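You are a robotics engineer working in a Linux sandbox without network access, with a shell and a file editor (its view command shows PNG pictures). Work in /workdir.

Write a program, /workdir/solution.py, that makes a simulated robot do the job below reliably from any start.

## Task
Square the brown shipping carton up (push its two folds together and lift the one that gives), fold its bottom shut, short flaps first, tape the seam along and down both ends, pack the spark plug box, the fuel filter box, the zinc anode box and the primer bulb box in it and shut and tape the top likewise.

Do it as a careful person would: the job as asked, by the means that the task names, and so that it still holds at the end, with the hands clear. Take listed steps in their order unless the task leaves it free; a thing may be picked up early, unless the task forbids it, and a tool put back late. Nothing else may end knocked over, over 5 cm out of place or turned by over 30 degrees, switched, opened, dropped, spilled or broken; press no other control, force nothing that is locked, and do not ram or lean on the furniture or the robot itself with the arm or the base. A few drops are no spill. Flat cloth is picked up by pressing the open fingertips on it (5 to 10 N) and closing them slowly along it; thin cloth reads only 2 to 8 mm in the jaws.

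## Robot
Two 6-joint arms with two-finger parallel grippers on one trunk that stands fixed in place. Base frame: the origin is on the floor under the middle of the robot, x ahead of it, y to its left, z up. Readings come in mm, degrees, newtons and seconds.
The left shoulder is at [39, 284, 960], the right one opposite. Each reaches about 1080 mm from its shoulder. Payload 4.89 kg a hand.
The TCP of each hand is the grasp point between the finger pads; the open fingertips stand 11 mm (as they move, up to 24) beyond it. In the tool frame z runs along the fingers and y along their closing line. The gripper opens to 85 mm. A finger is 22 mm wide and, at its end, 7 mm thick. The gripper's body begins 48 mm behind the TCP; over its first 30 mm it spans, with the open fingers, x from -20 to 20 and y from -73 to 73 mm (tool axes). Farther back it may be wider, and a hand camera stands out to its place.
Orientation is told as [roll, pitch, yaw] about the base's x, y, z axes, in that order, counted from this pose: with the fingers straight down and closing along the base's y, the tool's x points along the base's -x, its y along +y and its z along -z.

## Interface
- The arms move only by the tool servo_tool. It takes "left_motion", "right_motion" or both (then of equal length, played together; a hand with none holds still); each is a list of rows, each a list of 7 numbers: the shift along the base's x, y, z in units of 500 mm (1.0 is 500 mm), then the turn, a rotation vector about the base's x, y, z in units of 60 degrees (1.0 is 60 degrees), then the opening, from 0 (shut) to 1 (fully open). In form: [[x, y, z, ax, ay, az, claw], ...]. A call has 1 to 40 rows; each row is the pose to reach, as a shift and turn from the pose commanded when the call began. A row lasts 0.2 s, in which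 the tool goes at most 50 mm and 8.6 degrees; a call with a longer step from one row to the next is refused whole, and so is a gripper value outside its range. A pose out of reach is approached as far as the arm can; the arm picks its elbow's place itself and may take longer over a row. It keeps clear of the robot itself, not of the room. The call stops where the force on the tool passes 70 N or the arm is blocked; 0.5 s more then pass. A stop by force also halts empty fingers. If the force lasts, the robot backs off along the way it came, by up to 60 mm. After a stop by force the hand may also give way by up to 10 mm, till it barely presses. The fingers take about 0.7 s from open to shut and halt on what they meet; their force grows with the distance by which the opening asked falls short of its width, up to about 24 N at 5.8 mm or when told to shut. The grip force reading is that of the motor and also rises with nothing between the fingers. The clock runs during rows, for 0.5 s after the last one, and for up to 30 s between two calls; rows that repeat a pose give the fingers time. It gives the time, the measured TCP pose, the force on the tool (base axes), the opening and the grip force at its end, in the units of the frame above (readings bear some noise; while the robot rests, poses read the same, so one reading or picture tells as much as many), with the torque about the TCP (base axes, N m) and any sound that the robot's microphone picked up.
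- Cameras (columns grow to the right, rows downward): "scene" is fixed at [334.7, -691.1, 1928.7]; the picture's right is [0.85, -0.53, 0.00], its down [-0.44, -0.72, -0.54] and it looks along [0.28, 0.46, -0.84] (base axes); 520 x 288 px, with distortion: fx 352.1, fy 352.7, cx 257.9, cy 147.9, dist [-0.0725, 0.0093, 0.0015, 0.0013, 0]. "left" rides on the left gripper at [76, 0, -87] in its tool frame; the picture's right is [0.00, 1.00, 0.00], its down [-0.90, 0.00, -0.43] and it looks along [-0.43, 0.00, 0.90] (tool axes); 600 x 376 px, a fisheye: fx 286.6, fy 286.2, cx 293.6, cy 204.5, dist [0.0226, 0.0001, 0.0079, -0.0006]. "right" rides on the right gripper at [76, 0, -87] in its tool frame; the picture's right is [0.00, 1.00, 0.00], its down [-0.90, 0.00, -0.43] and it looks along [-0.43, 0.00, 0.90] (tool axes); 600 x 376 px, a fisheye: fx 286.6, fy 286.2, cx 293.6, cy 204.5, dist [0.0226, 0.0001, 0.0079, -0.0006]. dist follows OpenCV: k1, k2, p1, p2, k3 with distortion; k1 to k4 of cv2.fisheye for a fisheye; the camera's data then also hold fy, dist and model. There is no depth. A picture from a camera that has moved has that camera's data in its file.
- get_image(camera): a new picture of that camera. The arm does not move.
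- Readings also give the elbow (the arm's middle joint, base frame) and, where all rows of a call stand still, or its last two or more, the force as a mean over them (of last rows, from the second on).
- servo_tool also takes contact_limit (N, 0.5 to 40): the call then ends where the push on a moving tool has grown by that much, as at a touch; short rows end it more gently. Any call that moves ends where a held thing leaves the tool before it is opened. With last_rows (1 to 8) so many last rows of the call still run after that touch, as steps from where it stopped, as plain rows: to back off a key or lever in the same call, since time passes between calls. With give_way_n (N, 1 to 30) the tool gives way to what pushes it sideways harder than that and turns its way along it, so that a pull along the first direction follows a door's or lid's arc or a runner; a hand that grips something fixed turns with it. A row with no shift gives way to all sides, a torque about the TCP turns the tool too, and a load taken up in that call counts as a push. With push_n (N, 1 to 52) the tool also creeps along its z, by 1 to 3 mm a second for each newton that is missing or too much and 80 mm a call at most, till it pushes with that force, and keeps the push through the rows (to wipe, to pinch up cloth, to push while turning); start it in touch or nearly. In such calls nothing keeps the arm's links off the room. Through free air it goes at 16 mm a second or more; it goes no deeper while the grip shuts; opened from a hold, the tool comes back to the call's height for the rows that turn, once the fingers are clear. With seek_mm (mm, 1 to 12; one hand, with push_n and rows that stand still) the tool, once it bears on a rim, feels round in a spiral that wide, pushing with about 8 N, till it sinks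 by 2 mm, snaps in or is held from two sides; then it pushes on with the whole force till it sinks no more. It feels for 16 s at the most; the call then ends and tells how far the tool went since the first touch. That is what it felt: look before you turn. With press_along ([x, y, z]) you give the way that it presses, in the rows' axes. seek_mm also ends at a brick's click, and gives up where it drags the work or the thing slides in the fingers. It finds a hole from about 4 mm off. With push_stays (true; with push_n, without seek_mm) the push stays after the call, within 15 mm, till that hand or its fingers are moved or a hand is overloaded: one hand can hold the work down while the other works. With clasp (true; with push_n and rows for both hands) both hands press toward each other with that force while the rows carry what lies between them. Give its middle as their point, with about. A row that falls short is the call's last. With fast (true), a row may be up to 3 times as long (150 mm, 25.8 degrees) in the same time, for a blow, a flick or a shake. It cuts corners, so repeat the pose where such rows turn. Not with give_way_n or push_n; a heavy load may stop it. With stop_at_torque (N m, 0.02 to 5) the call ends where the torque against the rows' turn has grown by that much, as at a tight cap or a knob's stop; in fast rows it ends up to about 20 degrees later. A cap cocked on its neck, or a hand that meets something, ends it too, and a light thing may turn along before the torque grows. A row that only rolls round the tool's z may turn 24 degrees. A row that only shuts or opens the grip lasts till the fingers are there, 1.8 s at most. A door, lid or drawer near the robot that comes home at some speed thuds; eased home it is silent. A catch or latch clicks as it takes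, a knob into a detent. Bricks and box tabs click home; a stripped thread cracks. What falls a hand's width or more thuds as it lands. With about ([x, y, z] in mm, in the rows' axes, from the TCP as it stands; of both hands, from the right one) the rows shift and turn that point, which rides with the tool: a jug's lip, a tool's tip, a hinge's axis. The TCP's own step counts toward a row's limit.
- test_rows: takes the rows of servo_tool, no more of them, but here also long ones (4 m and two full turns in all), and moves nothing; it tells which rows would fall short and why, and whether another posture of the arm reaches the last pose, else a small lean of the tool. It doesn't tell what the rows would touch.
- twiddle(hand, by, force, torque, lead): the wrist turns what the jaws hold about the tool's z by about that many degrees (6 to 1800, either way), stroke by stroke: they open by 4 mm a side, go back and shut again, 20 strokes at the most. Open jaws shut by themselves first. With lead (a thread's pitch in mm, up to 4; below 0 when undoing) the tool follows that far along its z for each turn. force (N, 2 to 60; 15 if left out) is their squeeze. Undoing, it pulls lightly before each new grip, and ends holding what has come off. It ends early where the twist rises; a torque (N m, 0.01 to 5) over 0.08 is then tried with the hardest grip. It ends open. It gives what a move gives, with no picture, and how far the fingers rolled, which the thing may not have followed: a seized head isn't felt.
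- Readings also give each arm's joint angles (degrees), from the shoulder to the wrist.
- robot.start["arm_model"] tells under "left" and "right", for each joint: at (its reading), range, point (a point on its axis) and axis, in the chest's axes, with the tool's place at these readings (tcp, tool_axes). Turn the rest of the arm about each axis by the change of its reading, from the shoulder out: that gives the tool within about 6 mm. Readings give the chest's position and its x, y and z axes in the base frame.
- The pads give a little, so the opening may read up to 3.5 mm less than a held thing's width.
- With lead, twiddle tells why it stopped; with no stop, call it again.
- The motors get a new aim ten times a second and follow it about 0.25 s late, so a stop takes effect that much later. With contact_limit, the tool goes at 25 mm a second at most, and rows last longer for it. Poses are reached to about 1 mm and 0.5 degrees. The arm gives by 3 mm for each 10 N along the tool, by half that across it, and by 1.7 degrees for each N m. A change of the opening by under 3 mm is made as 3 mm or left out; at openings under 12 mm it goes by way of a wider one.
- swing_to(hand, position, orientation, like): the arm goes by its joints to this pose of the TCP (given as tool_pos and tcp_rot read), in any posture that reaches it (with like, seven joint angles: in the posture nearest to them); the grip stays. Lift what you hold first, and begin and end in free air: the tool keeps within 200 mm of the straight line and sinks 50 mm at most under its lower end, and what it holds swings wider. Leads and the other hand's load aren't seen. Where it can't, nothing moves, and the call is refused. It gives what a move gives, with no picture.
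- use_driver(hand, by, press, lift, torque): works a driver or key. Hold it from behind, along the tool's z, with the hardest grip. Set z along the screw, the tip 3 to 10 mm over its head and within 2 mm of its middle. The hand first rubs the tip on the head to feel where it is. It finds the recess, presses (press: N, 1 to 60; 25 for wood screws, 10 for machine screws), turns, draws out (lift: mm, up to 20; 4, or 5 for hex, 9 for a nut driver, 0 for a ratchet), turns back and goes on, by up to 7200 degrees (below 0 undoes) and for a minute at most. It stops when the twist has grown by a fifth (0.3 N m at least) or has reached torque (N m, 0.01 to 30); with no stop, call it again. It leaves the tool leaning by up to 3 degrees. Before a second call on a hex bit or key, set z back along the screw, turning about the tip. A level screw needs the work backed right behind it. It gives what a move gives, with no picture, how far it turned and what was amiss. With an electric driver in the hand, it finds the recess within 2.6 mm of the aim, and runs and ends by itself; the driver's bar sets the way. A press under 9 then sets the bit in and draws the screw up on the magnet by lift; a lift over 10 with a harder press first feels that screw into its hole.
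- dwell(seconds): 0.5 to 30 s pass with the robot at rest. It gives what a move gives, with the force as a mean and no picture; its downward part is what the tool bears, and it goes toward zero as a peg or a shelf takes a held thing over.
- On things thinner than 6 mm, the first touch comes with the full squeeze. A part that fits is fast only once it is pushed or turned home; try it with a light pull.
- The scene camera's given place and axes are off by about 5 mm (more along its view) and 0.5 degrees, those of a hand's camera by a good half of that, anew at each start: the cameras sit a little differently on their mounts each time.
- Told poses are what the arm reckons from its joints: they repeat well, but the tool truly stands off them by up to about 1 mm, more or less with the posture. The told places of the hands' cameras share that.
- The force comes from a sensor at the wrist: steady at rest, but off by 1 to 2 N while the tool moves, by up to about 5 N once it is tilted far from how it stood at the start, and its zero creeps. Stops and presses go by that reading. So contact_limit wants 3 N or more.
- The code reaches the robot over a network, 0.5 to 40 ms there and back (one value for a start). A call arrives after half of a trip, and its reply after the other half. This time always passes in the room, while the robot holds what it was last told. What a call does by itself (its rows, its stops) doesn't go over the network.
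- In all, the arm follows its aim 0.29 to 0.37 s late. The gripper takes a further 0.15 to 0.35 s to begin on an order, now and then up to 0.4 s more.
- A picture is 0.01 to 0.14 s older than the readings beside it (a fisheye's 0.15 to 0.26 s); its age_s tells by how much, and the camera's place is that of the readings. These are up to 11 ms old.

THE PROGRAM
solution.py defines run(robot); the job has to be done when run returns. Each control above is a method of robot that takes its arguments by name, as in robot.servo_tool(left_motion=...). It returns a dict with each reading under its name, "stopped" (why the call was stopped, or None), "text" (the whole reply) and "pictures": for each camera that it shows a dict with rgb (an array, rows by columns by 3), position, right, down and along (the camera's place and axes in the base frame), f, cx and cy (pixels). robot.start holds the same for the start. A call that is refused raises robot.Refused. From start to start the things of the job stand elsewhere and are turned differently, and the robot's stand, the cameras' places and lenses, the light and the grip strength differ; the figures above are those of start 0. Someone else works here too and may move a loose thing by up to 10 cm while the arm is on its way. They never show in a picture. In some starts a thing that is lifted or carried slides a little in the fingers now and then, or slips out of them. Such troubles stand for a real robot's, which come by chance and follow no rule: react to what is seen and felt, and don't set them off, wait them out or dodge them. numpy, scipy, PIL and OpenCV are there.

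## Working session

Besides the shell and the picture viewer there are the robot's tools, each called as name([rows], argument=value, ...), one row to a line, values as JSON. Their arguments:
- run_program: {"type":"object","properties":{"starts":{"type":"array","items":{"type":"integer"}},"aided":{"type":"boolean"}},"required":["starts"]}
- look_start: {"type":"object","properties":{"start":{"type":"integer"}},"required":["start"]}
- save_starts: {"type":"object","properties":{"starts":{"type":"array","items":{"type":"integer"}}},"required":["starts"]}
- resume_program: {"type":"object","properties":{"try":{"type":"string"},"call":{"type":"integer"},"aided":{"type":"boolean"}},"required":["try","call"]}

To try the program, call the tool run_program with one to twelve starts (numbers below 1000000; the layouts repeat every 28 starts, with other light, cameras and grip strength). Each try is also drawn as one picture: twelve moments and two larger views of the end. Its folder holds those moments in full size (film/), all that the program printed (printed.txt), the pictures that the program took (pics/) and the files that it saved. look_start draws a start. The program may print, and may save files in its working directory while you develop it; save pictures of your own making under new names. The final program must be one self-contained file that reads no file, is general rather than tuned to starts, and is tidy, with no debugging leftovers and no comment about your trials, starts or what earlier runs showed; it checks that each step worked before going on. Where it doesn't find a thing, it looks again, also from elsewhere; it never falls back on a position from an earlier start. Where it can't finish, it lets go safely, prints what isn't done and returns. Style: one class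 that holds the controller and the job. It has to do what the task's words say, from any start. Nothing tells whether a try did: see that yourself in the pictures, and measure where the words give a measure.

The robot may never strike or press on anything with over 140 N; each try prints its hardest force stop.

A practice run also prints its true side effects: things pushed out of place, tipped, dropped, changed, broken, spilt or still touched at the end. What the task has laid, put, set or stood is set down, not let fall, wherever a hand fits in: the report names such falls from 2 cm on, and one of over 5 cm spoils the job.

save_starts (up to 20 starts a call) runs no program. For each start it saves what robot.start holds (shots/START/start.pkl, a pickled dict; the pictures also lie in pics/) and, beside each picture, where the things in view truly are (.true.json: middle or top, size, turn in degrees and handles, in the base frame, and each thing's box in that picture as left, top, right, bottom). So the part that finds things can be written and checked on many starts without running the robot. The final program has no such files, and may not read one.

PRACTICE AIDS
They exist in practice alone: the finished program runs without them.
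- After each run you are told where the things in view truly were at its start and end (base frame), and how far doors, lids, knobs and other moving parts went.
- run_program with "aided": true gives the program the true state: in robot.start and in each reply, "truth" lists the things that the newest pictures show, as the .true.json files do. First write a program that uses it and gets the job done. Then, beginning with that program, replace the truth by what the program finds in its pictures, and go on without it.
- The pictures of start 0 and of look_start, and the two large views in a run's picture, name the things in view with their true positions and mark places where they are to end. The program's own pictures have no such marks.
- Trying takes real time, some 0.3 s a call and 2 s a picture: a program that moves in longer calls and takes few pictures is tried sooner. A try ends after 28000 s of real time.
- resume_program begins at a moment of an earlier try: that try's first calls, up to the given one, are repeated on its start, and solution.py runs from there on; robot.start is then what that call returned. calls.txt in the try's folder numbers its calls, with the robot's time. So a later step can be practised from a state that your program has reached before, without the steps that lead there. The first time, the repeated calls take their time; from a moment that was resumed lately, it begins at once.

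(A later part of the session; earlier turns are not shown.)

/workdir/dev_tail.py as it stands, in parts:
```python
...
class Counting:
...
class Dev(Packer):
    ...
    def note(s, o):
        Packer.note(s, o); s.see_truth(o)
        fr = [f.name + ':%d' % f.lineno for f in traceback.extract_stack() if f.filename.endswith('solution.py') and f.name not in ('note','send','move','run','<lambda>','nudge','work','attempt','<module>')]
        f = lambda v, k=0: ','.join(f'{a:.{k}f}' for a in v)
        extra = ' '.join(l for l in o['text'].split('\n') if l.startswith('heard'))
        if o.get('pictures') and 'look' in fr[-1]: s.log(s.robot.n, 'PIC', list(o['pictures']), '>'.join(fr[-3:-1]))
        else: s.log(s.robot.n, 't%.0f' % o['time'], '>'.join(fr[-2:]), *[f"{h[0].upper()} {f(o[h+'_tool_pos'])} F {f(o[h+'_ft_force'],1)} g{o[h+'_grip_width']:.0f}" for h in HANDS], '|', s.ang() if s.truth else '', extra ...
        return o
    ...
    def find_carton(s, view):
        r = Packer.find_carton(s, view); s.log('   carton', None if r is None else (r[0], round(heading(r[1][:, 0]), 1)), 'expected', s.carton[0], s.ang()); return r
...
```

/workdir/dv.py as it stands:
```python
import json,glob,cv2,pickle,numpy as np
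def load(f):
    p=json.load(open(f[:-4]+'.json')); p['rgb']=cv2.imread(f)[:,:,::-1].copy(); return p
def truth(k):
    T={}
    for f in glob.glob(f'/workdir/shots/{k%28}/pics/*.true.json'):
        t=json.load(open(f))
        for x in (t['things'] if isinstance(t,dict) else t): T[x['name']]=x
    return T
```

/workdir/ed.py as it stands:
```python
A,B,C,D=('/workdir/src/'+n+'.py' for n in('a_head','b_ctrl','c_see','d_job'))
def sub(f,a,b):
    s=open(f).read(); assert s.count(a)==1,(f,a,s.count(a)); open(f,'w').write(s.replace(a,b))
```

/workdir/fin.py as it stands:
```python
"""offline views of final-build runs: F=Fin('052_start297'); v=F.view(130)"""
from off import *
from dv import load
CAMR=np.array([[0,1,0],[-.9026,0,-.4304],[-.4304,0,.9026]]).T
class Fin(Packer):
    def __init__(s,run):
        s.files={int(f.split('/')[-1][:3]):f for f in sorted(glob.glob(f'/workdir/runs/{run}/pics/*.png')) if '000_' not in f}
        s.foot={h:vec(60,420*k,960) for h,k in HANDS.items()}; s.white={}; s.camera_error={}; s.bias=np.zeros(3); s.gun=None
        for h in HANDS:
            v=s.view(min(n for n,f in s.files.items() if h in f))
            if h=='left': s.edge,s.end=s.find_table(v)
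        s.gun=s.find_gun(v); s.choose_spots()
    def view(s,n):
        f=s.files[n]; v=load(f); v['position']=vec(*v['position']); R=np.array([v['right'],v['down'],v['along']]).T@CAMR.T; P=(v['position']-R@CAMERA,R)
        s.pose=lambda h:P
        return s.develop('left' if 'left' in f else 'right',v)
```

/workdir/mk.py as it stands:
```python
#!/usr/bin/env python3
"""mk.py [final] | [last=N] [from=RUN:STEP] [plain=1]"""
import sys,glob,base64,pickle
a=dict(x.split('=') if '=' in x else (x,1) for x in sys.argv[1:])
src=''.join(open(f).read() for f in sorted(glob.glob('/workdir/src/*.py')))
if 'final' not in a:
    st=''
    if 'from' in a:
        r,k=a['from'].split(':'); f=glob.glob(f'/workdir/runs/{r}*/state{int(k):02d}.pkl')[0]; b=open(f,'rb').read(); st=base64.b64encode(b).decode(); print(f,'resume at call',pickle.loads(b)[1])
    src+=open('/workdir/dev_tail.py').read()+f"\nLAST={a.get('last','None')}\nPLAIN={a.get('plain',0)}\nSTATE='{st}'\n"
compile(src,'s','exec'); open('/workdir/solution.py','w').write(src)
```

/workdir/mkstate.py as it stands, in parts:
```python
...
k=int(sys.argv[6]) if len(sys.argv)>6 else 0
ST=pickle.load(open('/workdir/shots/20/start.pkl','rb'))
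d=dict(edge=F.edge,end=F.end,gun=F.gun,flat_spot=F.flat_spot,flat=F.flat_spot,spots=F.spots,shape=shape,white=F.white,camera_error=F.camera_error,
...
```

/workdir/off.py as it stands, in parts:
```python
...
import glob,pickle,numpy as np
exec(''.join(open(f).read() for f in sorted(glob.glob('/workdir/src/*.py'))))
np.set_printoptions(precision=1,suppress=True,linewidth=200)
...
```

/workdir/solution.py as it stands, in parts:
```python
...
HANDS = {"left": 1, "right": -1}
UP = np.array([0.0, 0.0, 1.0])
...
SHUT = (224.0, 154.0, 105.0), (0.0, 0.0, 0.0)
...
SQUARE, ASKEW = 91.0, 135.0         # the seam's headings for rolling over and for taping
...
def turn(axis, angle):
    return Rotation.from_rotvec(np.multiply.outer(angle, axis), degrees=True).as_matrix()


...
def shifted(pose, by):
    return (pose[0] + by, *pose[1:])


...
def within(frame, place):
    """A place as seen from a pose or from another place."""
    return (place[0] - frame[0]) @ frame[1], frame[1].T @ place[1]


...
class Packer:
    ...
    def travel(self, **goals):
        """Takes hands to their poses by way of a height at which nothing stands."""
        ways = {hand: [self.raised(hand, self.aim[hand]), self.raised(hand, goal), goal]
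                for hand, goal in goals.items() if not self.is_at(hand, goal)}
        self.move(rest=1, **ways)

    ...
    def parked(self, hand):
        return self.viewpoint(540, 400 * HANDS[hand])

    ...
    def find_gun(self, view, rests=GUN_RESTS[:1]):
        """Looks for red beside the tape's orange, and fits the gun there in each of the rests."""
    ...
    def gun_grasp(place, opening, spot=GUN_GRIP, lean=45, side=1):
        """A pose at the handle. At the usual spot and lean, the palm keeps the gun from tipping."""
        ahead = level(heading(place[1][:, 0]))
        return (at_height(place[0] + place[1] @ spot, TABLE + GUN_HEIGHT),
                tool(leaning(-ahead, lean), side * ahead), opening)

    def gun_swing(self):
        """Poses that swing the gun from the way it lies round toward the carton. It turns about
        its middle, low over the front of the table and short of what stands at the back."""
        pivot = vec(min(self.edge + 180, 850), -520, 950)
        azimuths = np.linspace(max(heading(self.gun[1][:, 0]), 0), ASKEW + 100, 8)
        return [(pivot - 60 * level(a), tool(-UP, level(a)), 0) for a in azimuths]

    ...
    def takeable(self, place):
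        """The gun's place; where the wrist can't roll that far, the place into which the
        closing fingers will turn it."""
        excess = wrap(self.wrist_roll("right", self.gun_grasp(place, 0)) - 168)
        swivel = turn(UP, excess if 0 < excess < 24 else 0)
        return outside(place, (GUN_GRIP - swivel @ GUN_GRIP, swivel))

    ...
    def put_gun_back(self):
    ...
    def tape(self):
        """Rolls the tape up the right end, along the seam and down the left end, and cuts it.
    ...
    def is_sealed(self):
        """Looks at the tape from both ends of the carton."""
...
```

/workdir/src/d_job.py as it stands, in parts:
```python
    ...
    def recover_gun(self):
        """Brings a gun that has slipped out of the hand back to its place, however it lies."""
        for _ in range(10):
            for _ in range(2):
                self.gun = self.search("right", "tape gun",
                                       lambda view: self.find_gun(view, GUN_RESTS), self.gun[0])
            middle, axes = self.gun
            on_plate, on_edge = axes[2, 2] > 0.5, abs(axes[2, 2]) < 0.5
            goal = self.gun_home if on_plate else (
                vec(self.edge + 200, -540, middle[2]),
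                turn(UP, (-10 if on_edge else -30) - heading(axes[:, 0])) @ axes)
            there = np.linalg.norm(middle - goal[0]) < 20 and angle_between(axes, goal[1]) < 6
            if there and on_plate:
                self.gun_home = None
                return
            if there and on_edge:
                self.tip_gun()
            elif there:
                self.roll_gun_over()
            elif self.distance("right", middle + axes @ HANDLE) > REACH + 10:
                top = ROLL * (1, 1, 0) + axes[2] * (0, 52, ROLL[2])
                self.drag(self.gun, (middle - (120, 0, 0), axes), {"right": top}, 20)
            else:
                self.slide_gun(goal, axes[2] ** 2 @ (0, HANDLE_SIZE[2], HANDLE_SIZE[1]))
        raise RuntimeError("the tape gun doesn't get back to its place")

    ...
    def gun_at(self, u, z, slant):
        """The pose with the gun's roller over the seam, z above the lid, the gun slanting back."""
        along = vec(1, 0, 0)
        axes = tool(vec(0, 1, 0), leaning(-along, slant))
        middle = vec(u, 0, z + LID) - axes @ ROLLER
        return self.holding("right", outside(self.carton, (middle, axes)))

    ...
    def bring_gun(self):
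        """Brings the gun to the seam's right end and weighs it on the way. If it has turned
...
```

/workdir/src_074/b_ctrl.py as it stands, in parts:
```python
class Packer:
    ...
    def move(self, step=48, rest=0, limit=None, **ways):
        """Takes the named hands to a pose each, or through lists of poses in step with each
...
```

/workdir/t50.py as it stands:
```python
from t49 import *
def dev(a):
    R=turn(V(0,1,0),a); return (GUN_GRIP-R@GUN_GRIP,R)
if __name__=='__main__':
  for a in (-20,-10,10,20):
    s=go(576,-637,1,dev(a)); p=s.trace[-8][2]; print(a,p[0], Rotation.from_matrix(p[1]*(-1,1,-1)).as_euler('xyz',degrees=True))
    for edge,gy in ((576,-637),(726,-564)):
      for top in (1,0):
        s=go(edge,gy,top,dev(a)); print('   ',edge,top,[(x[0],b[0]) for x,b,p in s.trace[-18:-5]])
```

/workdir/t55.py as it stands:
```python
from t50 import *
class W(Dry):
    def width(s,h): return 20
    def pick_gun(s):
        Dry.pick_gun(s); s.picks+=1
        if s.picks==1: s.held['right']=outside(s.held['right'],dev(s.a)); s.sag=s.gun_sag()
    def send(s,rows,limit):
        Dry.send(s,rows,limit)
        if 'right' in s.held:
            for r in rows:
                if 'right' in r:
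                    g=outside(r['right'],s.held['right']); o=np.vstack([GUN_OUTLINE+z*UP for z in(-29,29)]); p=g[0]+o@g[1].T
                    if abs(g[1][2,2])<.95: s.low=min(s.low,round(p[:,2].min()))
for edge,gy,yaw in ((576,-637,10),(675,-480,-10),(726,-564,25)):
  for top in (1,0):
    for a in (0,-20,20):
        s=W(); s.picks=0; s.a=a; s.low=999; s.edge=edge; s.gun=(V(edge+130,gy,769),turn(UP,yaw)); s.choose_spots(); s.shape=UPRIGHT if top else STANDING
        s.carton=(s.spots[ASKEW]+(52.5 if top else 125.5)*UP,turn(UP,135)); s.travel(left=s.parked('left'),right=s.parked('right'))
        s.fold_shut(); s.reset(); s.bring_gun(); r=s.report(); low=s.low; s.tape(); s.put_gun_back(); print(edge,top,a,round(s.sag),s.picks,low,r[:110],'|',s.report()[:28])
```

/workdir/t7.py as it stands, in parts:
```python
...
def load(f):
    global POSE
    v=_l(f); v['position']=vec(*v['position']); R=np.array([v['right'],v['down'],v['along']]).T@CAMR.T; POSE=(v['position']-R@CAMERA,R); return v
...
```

```bash
cd /workdir && python3 - <<'EOF'
from ed import *
sub(D,'''            for _ in range(2):
                self.move(right=self.gun_at(-145, 15, first), rest=2)
''','''            for slant in (first, 0):
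                self.move(right=self.gun_at(-145, 15, slant), rest=2)
''')
EOF
sed -i 's/for a in (0,-20,20):/for a in (-20,20):/; s/if s.picks==1: s.held.*/pass\n    def check_gun(s):\n        if s.picks==1 and not s.sag: s.held["right"]=outside(s.held["right"],dev(s.a)); s.sag=s.gun_sag()\n        return 1/; s/s.picks=0;/s.picks=0; s.sag=0;/' t55.py; python3 t55.py; cat src/*.py | sed -n '1164,1171p'
```

```text
576 1 -20 -20 2 773 clr 225 w3 fin pick_:1138      L 268 bring:1302  R 94 put_g:1167   roll 148 r put_g:1169  sing 41 r let_g:1370 | clr 52 w2 fin round:1292    
576 1 20 20 2 770 clr 225 w3 fin pick_:1138      L 268 bring:1302  R 94 put_g:1167   roll 148 r put_g:1169  sing 32 r let_g:1377 | clr 52 w2 fin round:1292    
576 0 -20 -20 2 773 clr 188 w3 fin pick_:1138      L 257 bring:1302  R 108 put_g:1167  roll 148 r put_g:1169  sing 41 r let_g:1370 | clr 52 w2 fin round:1292    
576 0 20 20 2 770 clr 188 w3 fin pick_:1138      L 257 bring:1302  R 94 put_g:1167   roll 148 r put_g:1169  sing 32 r let_g:1377 | clr 52 w2 fin round:1292    
675 1 -20 -20 2 773 clr 213 w3 cam pick_:1138      L 240 bring:1302  R 12 put_g:1167   roll 168 r take_:1121  sing 41 r let_g:1370 | clr 51 w2 fin round:1292    
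675 1 20 20 2 770 clr 213 w3 cam pick_:1138      L 240 bring:1302  R 12 put_g:1167   roll 172 r set_d:819   sing 42 r bring:1302 | clr 51 w2 fin round:1292    
675 0 -20 -20 2 773 clr 178 w3 cam pick_:1138      L 230 bring:1302  R 32 put_g:1167   roll 168 r take_:1121  sing 41 r let_g:1370 | clr 51 w2 fin round:1292    
675 0 20 20 2 770 clr 178 w3 cam pick_:1138      L 230 bring:1302  R 23 put_g:1167   roll 172 r set_d:819   sing 42 r bring:1302 | clr 51 w2 fin round:1292    
726 1 -20 -20 2 773 clr 225 w3 fin pick_:1138      L 202 bring:1302  R 12 put_g:1167   roll 135 r put_g:1169  sing 42 r bring:1302 | clr 49 w2 fin round:1292    
726 1 20 20 2 770 clr 225 w3 fin pick_:1138      L 202 bring:1302  R 12 put_g:1167   roll 139 r set_d:819   sing 33 r let_g:1377 | clr 49 w2 fin round:1292    
726 0 -20 -20 2 773 clr 188 w3 fin pick_:1138      L 192 bring:1302  R 27 put_g:1167   roll 135 r put_g:1169  sing 42 r bring:1302 | clr 49 w2 fin round:1292    
726 0 20 20 2 770 clr 188 w3 fin pick_:1138      L 192 bring:1302  R 15 put_g:1167   roll 139 r set_d:819   sing 33 r let_g:1377 | clr 49 w2 fin round:1292    
        roller = outside(outside(self.aim["right"], self.held["right"]), (ROLLER, np.eye(3)))[0]
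        swing = [self.raised("right", pose, pose[0][2] + 2 * self.gun_sag())
                 for pose in self.gun_swing()[::-1]]
        self.move(right=[shifted(self.aim["right"], UP * max(950 - roller[2], 0)),
                         self.raised("right", swing[0], 1090), swing[0]])
        self.move(right=swing[1:])
        self.move(right=shifted(self.holding("right", self.gun), 55 * UP), step=30)
        self.set_down("right", 75, 0.6)
```

```bash
cd /workdir
cat > t56.py <<'EOF'
from fin import *
import base64
F=Fin('074_start7026'); F.shape=SHUT; F.carton=(F.spots[ASKEW]+52.5*UP,turn(UP,ASKEW))
F.carton=F.find_carton(F.view(387)); F.gun=F.takeable(F.find_gun(F.view(389))); print(F.carton[0],F.gun[0])
ST=pickle.load(open('/workdir/shots/20/start.pkl','rb'))
d=dict(edge=F.edge,end=F.end,gun=F.gun,gun_home=F.gun,spots=F.spots,shape=SHUT,bent=90,white=F.white,camera_error=F.camera_error,carton=F.carton,
  held={'right':within(F.gun_grasp(F.gun,0.6),F.gun)},now={a:b for a,b in ST.items() if a not in('pictures','truth')})
src=''.join(open(f).read() for f in sorted(glob.glob('/workdir/src/*.py')))+open('dev_tail.py').read()
src+=f"""
STATE='{base64.b64encode(pickle.dumps(d)).decode()}'
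def run(robot):
    d=pickle.loads(base64.b64decode(STATE)); r=Counting(robot,348); r.start={{**d['now'],**robot.start}}
    s=Dev(r); now=s.now; s.__dict__.update(d); s.now=now
    s.aim['right']=(*s.aim['right'][:2],0); s.aim['left']=(*s.aim['left'][:2],0.58)
    def first():
        del s.pick_gun
        s.move(right=[shifted(s.aim['right'],s.carton[1]@(0,100,0)+80*UP),s.gun_swing()[-1]])
    s.pick_gun=first
    s.bring_gun(); s.tape(); s.put_gun_back(); print(s.is_sealed()); s.travel(**{{h:s.parked(h) for h in HANDS}})
"""
open('solution.py','w').write(src)
EOF
python3 t56.py
```

```text
[ 723.6 -113.2  792.5] [ 884.3 -634.4  769. ]
```

resume_program(try="074_start7026", call=348, aided=true)

```text
start 7026: the program crashed; ended at 913 s after 29 calls; force stops 0; side effects: kit carton back top is still touched; kit carton front top is still touched; picture: runs/077_start7026/film.png
truly, at the start (base frame, mm): brown shipping carton middle [692.0, -170.0, 742.0], turned -91.0 degrees; spark plug box middle [671.0, 160.0, 754.0], turned -105.0 degrees; brown shipping carton inside top [648.0, -169.0, 818.0], turned -91.0 degrees; fuel filter box middle [839.0, 160.0, 760.0], turned -105.0 degrees; zinc anode box middle [722.0, 7.0, 755.0], turned 132.0 degrees; primer bulb box middle [963.0, 30.0, 761.0], turned 67.0 degrees; brown shipping carton back bottom flap middle [601.0, -318.0, 751.0], turned to 0.0 degrees (shut 90.0, open 0.0); brown shipping carton back wall middle [690.0, -320.0, 751.0], turned to 178.0 degrees (shut 90.0, open 0.0); brown shipping carton front bottom flap middle [604.0, -168.0, 742.0], turned to 0.0 degrees (shut 90.0, open 0.0); brown shipping carton left bottom flap middle [608.0, -133.0, 748.0], turned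 to 0.0 degrees (shut 90.0, open 0.0); brown shipping carton left wall middle [693.0, -135.0, 748.0], turned to 2.0 degrees (shut 90.0, open 0.0); brown shipping carton back top flap middle [778.0, -321.0, 751.0], turned to 0.0 degrees (shut 90.0, open 0.0); brown shipping carton front top flap middle [781.0, -172.0, 742.0], turned to 0.0 degrees (shut 90.0, open 0.0); brown shipping carton left top flap middle [778.0, -136.0, 748.0], turned to 0.0 degrees (shut 90.0, open 0.0)
truly, at the end (base frame, mm): brown shipping carton middle [780.0, -60.0, 792.0], turned -46.0 degrees; zinc anode box middle [762.0, -152.0, 802.0], turned 135.0 degrees; brown shipping carton left top flap middle [674.0, -62.0, 840.0], turned to 89.4 degrees (shut 90.0, open 0.0); brown shipping carton back top flap middle [699.0, -142.0, 846.0], turned to 85.1 degrees (shut 90.0, open 0.0); brown shipping carton front top flap middle [753.0, -87.0, 846.0], turned to 85.6 degrees (shut 90.0, open 0.0); brown shipping carton left wall middle [647.0, -35.0, 792.0], turned to 89.6 degrees (shut 90.0, open 0.0); brown shipping carton back wall middle [671.0, -169.0, 792.0], turned to 90.4 degrees (shut 90.0, open 0.0); brown shipping carton right top flap middle [777.0, -167.0, 840.0], turned to 89.4 degrees (shut 90.0, open 0.0); brown shipping carton back bottom flap middle [699.0, -142.0, 742.0], turned to 90.0 degrees (shut 90.0, open 0.0); brown shipping carton right wall middle [804.0, -194.0, 792.0], turned to 89.6 degrees (shut 90.0, open 0.0); red tape gun middle [843.0, -388.0, 769.0], turned -110.0 degrees
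truly, parts that move: brown shipping carton back bottom flap turns from 90 (shut) to 0 (open) degrees: 0 at the start, -0.2 to 90.3 on the way, 90 at the end; brown shipping carton back wall turns from 90 (shut) to 0 (open) degrees: 178 at the start, 45 to 178 on the way, 90.4 at the end; brown shipping carton front bottom flap turns from 90 (shut) to 0 (open) degrees: 0 at the start, 0 to 90.3 on the way, 90 at the end; brown shipping carton left bottom flap turns from 90 (shut) to 0 (open) degrees: 0 at the start, 0 to 92.8 on the way, 89.7 at the end; brown shipping carton left wall turns from 90 (shut) to 0 (open) degrees: 2 at the start, 2 to 135 on the way, 89.6 at the end; brown shipping carton back top flap turns from 90 (shut) to 0 (open) degrees: 0 at the start, -1.7 to 89.1 on the way, 85.1 at the end; brown shipping carton front top flap turns from 90 (shut) to 0 (open) degrees: 0 at the start, -0.1 to 90.3 on the way, 85.6 at the end; brown shipping carton left top flap turns from 90 (shut) to 0 (open) degrees: 0 at the start, 0 to 91.3 on the way, 89.4 at the end
Traceback (most recent call last):
  File "solution.py", line 1518, in run
    s.bring_gun(); s.tape(); s.put_gun_back(); print(s.is_sealed()); s.travel(**{h:s.parked(h) for h in HANDS})
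    ~~~~~~~~~~~^^
  File "solution.py", line 1302, in bring_gun
    self.move(right=(aloft, *self.gun_at(0, 0, slant)[1:]), rest=3)
    ~~~~~~~~~^^^^^^^^^^^^^^^^^^^^^^^^^^^^^^^^^^^^^^^^^^^^^^^^^^^^^^
  File "solution.py", line 384, in move
    raise RuntimeError(stop)
RuntimeError: stopped in row 6 (right hand): the held thing left the tool; the commanded pose is now the measured one
```

```bash
cd /workdir; cut -c1-190 runs/077_start7026/log.txt | sed 's/ | .* B90.*T[0-9,]*//' 
```

```text
349 t845 bring_gun:1299>first:1516 L 673,-64,868 F -0.6,2.1,11.6 g50 R 791,-470,953 F 0.0,1.5,0.9 g22-,90,89  
350 t848 bring_gun:1302 L 673,-63,868 F -1.8,1.2,11.6 g50 R 791,-471,999 F -1.7,-0.7,-1.8 g22-,90,89  
351 t850 bring_gun:1302 L 673,-63,868 F -1.6,1.4,11.8 g50 R 790,-471,999 F -1.5,-0.7,-2.9 g22-,90,89  
352 t853 bring_gun:1302 L 673,-63,868 F -1.8,1.3,11.4 g50 R 790,-471,1001 F -1.1,-0.6,-2.7 g22-,90,89  
353 t854 bring_gun:1302 L 673,-63,868 F -1.9,1.7,11.2 g50 R 791,-471,1000 F -1.4,-0.5,-3.3 g22-,90,89  
354 t856 bring_gun:1304 L 673,-63,868 F -0.7,1.5,11.5 g50 R 835,-366,1018 F -2.0,-0.8,-3.5 g22-,90,89  
355 t858 bring_gun:1306 L 673,-64,868 F -0.6,2.8,11.7 g50 R 895,-284,1033 F -1.3,-0.6,-2.7 g22-,90,89  
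356 PIC ['left'] check_gun:1470>check_gun:1151
   gun True angle 11.7 middle [ 901.8 -275.2  976.5] tilt 101.2 [909.0, -257.0, 956.0] 99
357 t859 bring_gun:1306 L 673,-63,868 F -2.0,1.3,11.5 g50 R 850,-238,1056 F -0.8,-0.3,-3.0 g22-,90,89  
358 PIC ['left'] check_gun:1470>check_gun:1151
   gun True angle 12.9 middle [ 863.1 -250.1 1000.9] tilt 91.3 [871.0, -242.0, 976.0] 88
359 t861 bring_gun:1311>let_go:1370 L 673,-63,868 F -2.1,1.5,11.7 g50 R 839,-248,1077 F -0.9,-0.4,-3.2 g22-,90,89  
360 t864 let_go:1374>put_gun_back:1167 L 673,-63,868 F -1.3,1.3,11.7 g50 R 790,-471,976 F -0.9,0.4,-3.5 g22-,90,89  
361 t870 let_go:1374>put_gun_back:1169 L 673,-63,868 F -1.6,1.2,11.5 g50 R 699,-537,976 F -0.3,-0.4,-3.4 g22-,90,89  
362 t873 let_go:1374>put_gun_back:1170 L 673,-64,868 F -1.8,3.3,11.7 g50 R 837,-667,824 F -1.3,-0.5,-2.6 g22-,90,89  
363 t877 set_down:816>lower:426 L 673,-63,871 F -3.2,1.7,7.0 g49 R 837,-667,781 F -1.3,-1.0,-0.3 g22OP stopped in row 19 (right hand): 
364 t878 set_down:816>lower:426 L 674,-63,869 F -3.7,1.7,9.3 g50 R 837,-667,781 F -1.6,-1.2,-0.8 g22-,88,88  
365 t880 set_down:819>grip:422 L 674,-63,869 F -2.6,2.8,9.1 g50 R 837,-667,781 F -1.6,-0.8,1.8 g52-,89,88  
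366 t881 let_go:1374>put_gun_back:1172 L 674,-63,869 F -2.1,2.0,8.5 g50 R 837,-667,911 F -1.4,-1.0,2.0 g52-,89,88  
367 t887 let_go:1377>travel:446 L 674,-63,868 F -2.5,2.1,8.9 g50 R 628,-400,1185 F -0.2,-0.6,0.7 g85-,89,88  
368 t893 pick_gun:1138>travel:446 L 674,-63,868 F -2.9,2.4,8.8 g50 R 837,-667,899 F -1.4,-0.4,1.8 g51-,89,88  
369 PIC ['right'] bring_gun:1299>pick_gun:1139
370 t896 pick_gun:1138>travel:446 L 674,-63,868 F -3.1,2.5,9.0 g50 R 863,-659,899 F -1.5,-0.5,1.5 g51-,89,88  
371 PIC ['right'] bring_gun:1299>pick_gun:1139
372 t897 bring_gun:1299>pick_gun:1143 L 674,-63,868 F -2.7,2.7,9.2 g50 R 862,-659,819 F -0.9,-0.5,2.1 g51-,89,88  
373 t899 pick_gun:1144>take_handle:1119 L 674,-63,868 F -2.3,2.2,8.7 g50 R 863,-658,770 F -1.3,-0.5,2.0 g51-,89,88  
374 t901 take_handle:1121>grip:422 L 674,-63,868 F -2.3,2.1,8.6 g50 R 862,-658,769 F -0.9,-0.1,2.7 g22-,89,88  
375 t903 bring_gun:1299>pick_gun:1146 L 674,-64,868 F -2.8,2.3,8.9 g50 R 862,-659,819 F -1.2,-0.7,-2.3 g22-,89,88  
376 t910 bring_gun:1299>pick_gun:1147 L 674,-63,868 F -2.7,2.1,8.9 g50 R 791,-471,950 F -0.5,-0.3,-4.1 g22-,89,88  
377 t912 bring_gun:1302 L 674,-63,872 F -3.4,1.1,7.0 g49 R 790,-471,980 F -0.9,-0.4,1.3 g0OP stopped in row 6 (right hand): the held th
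```

```bash
cd /workdir && ./mk.py final && cp solution.py final_078.py && cp -r src src_078; python3 -m pyflakes solution.py 2>&1 | head
```

```text
python3.13: No module named pyflakes
```

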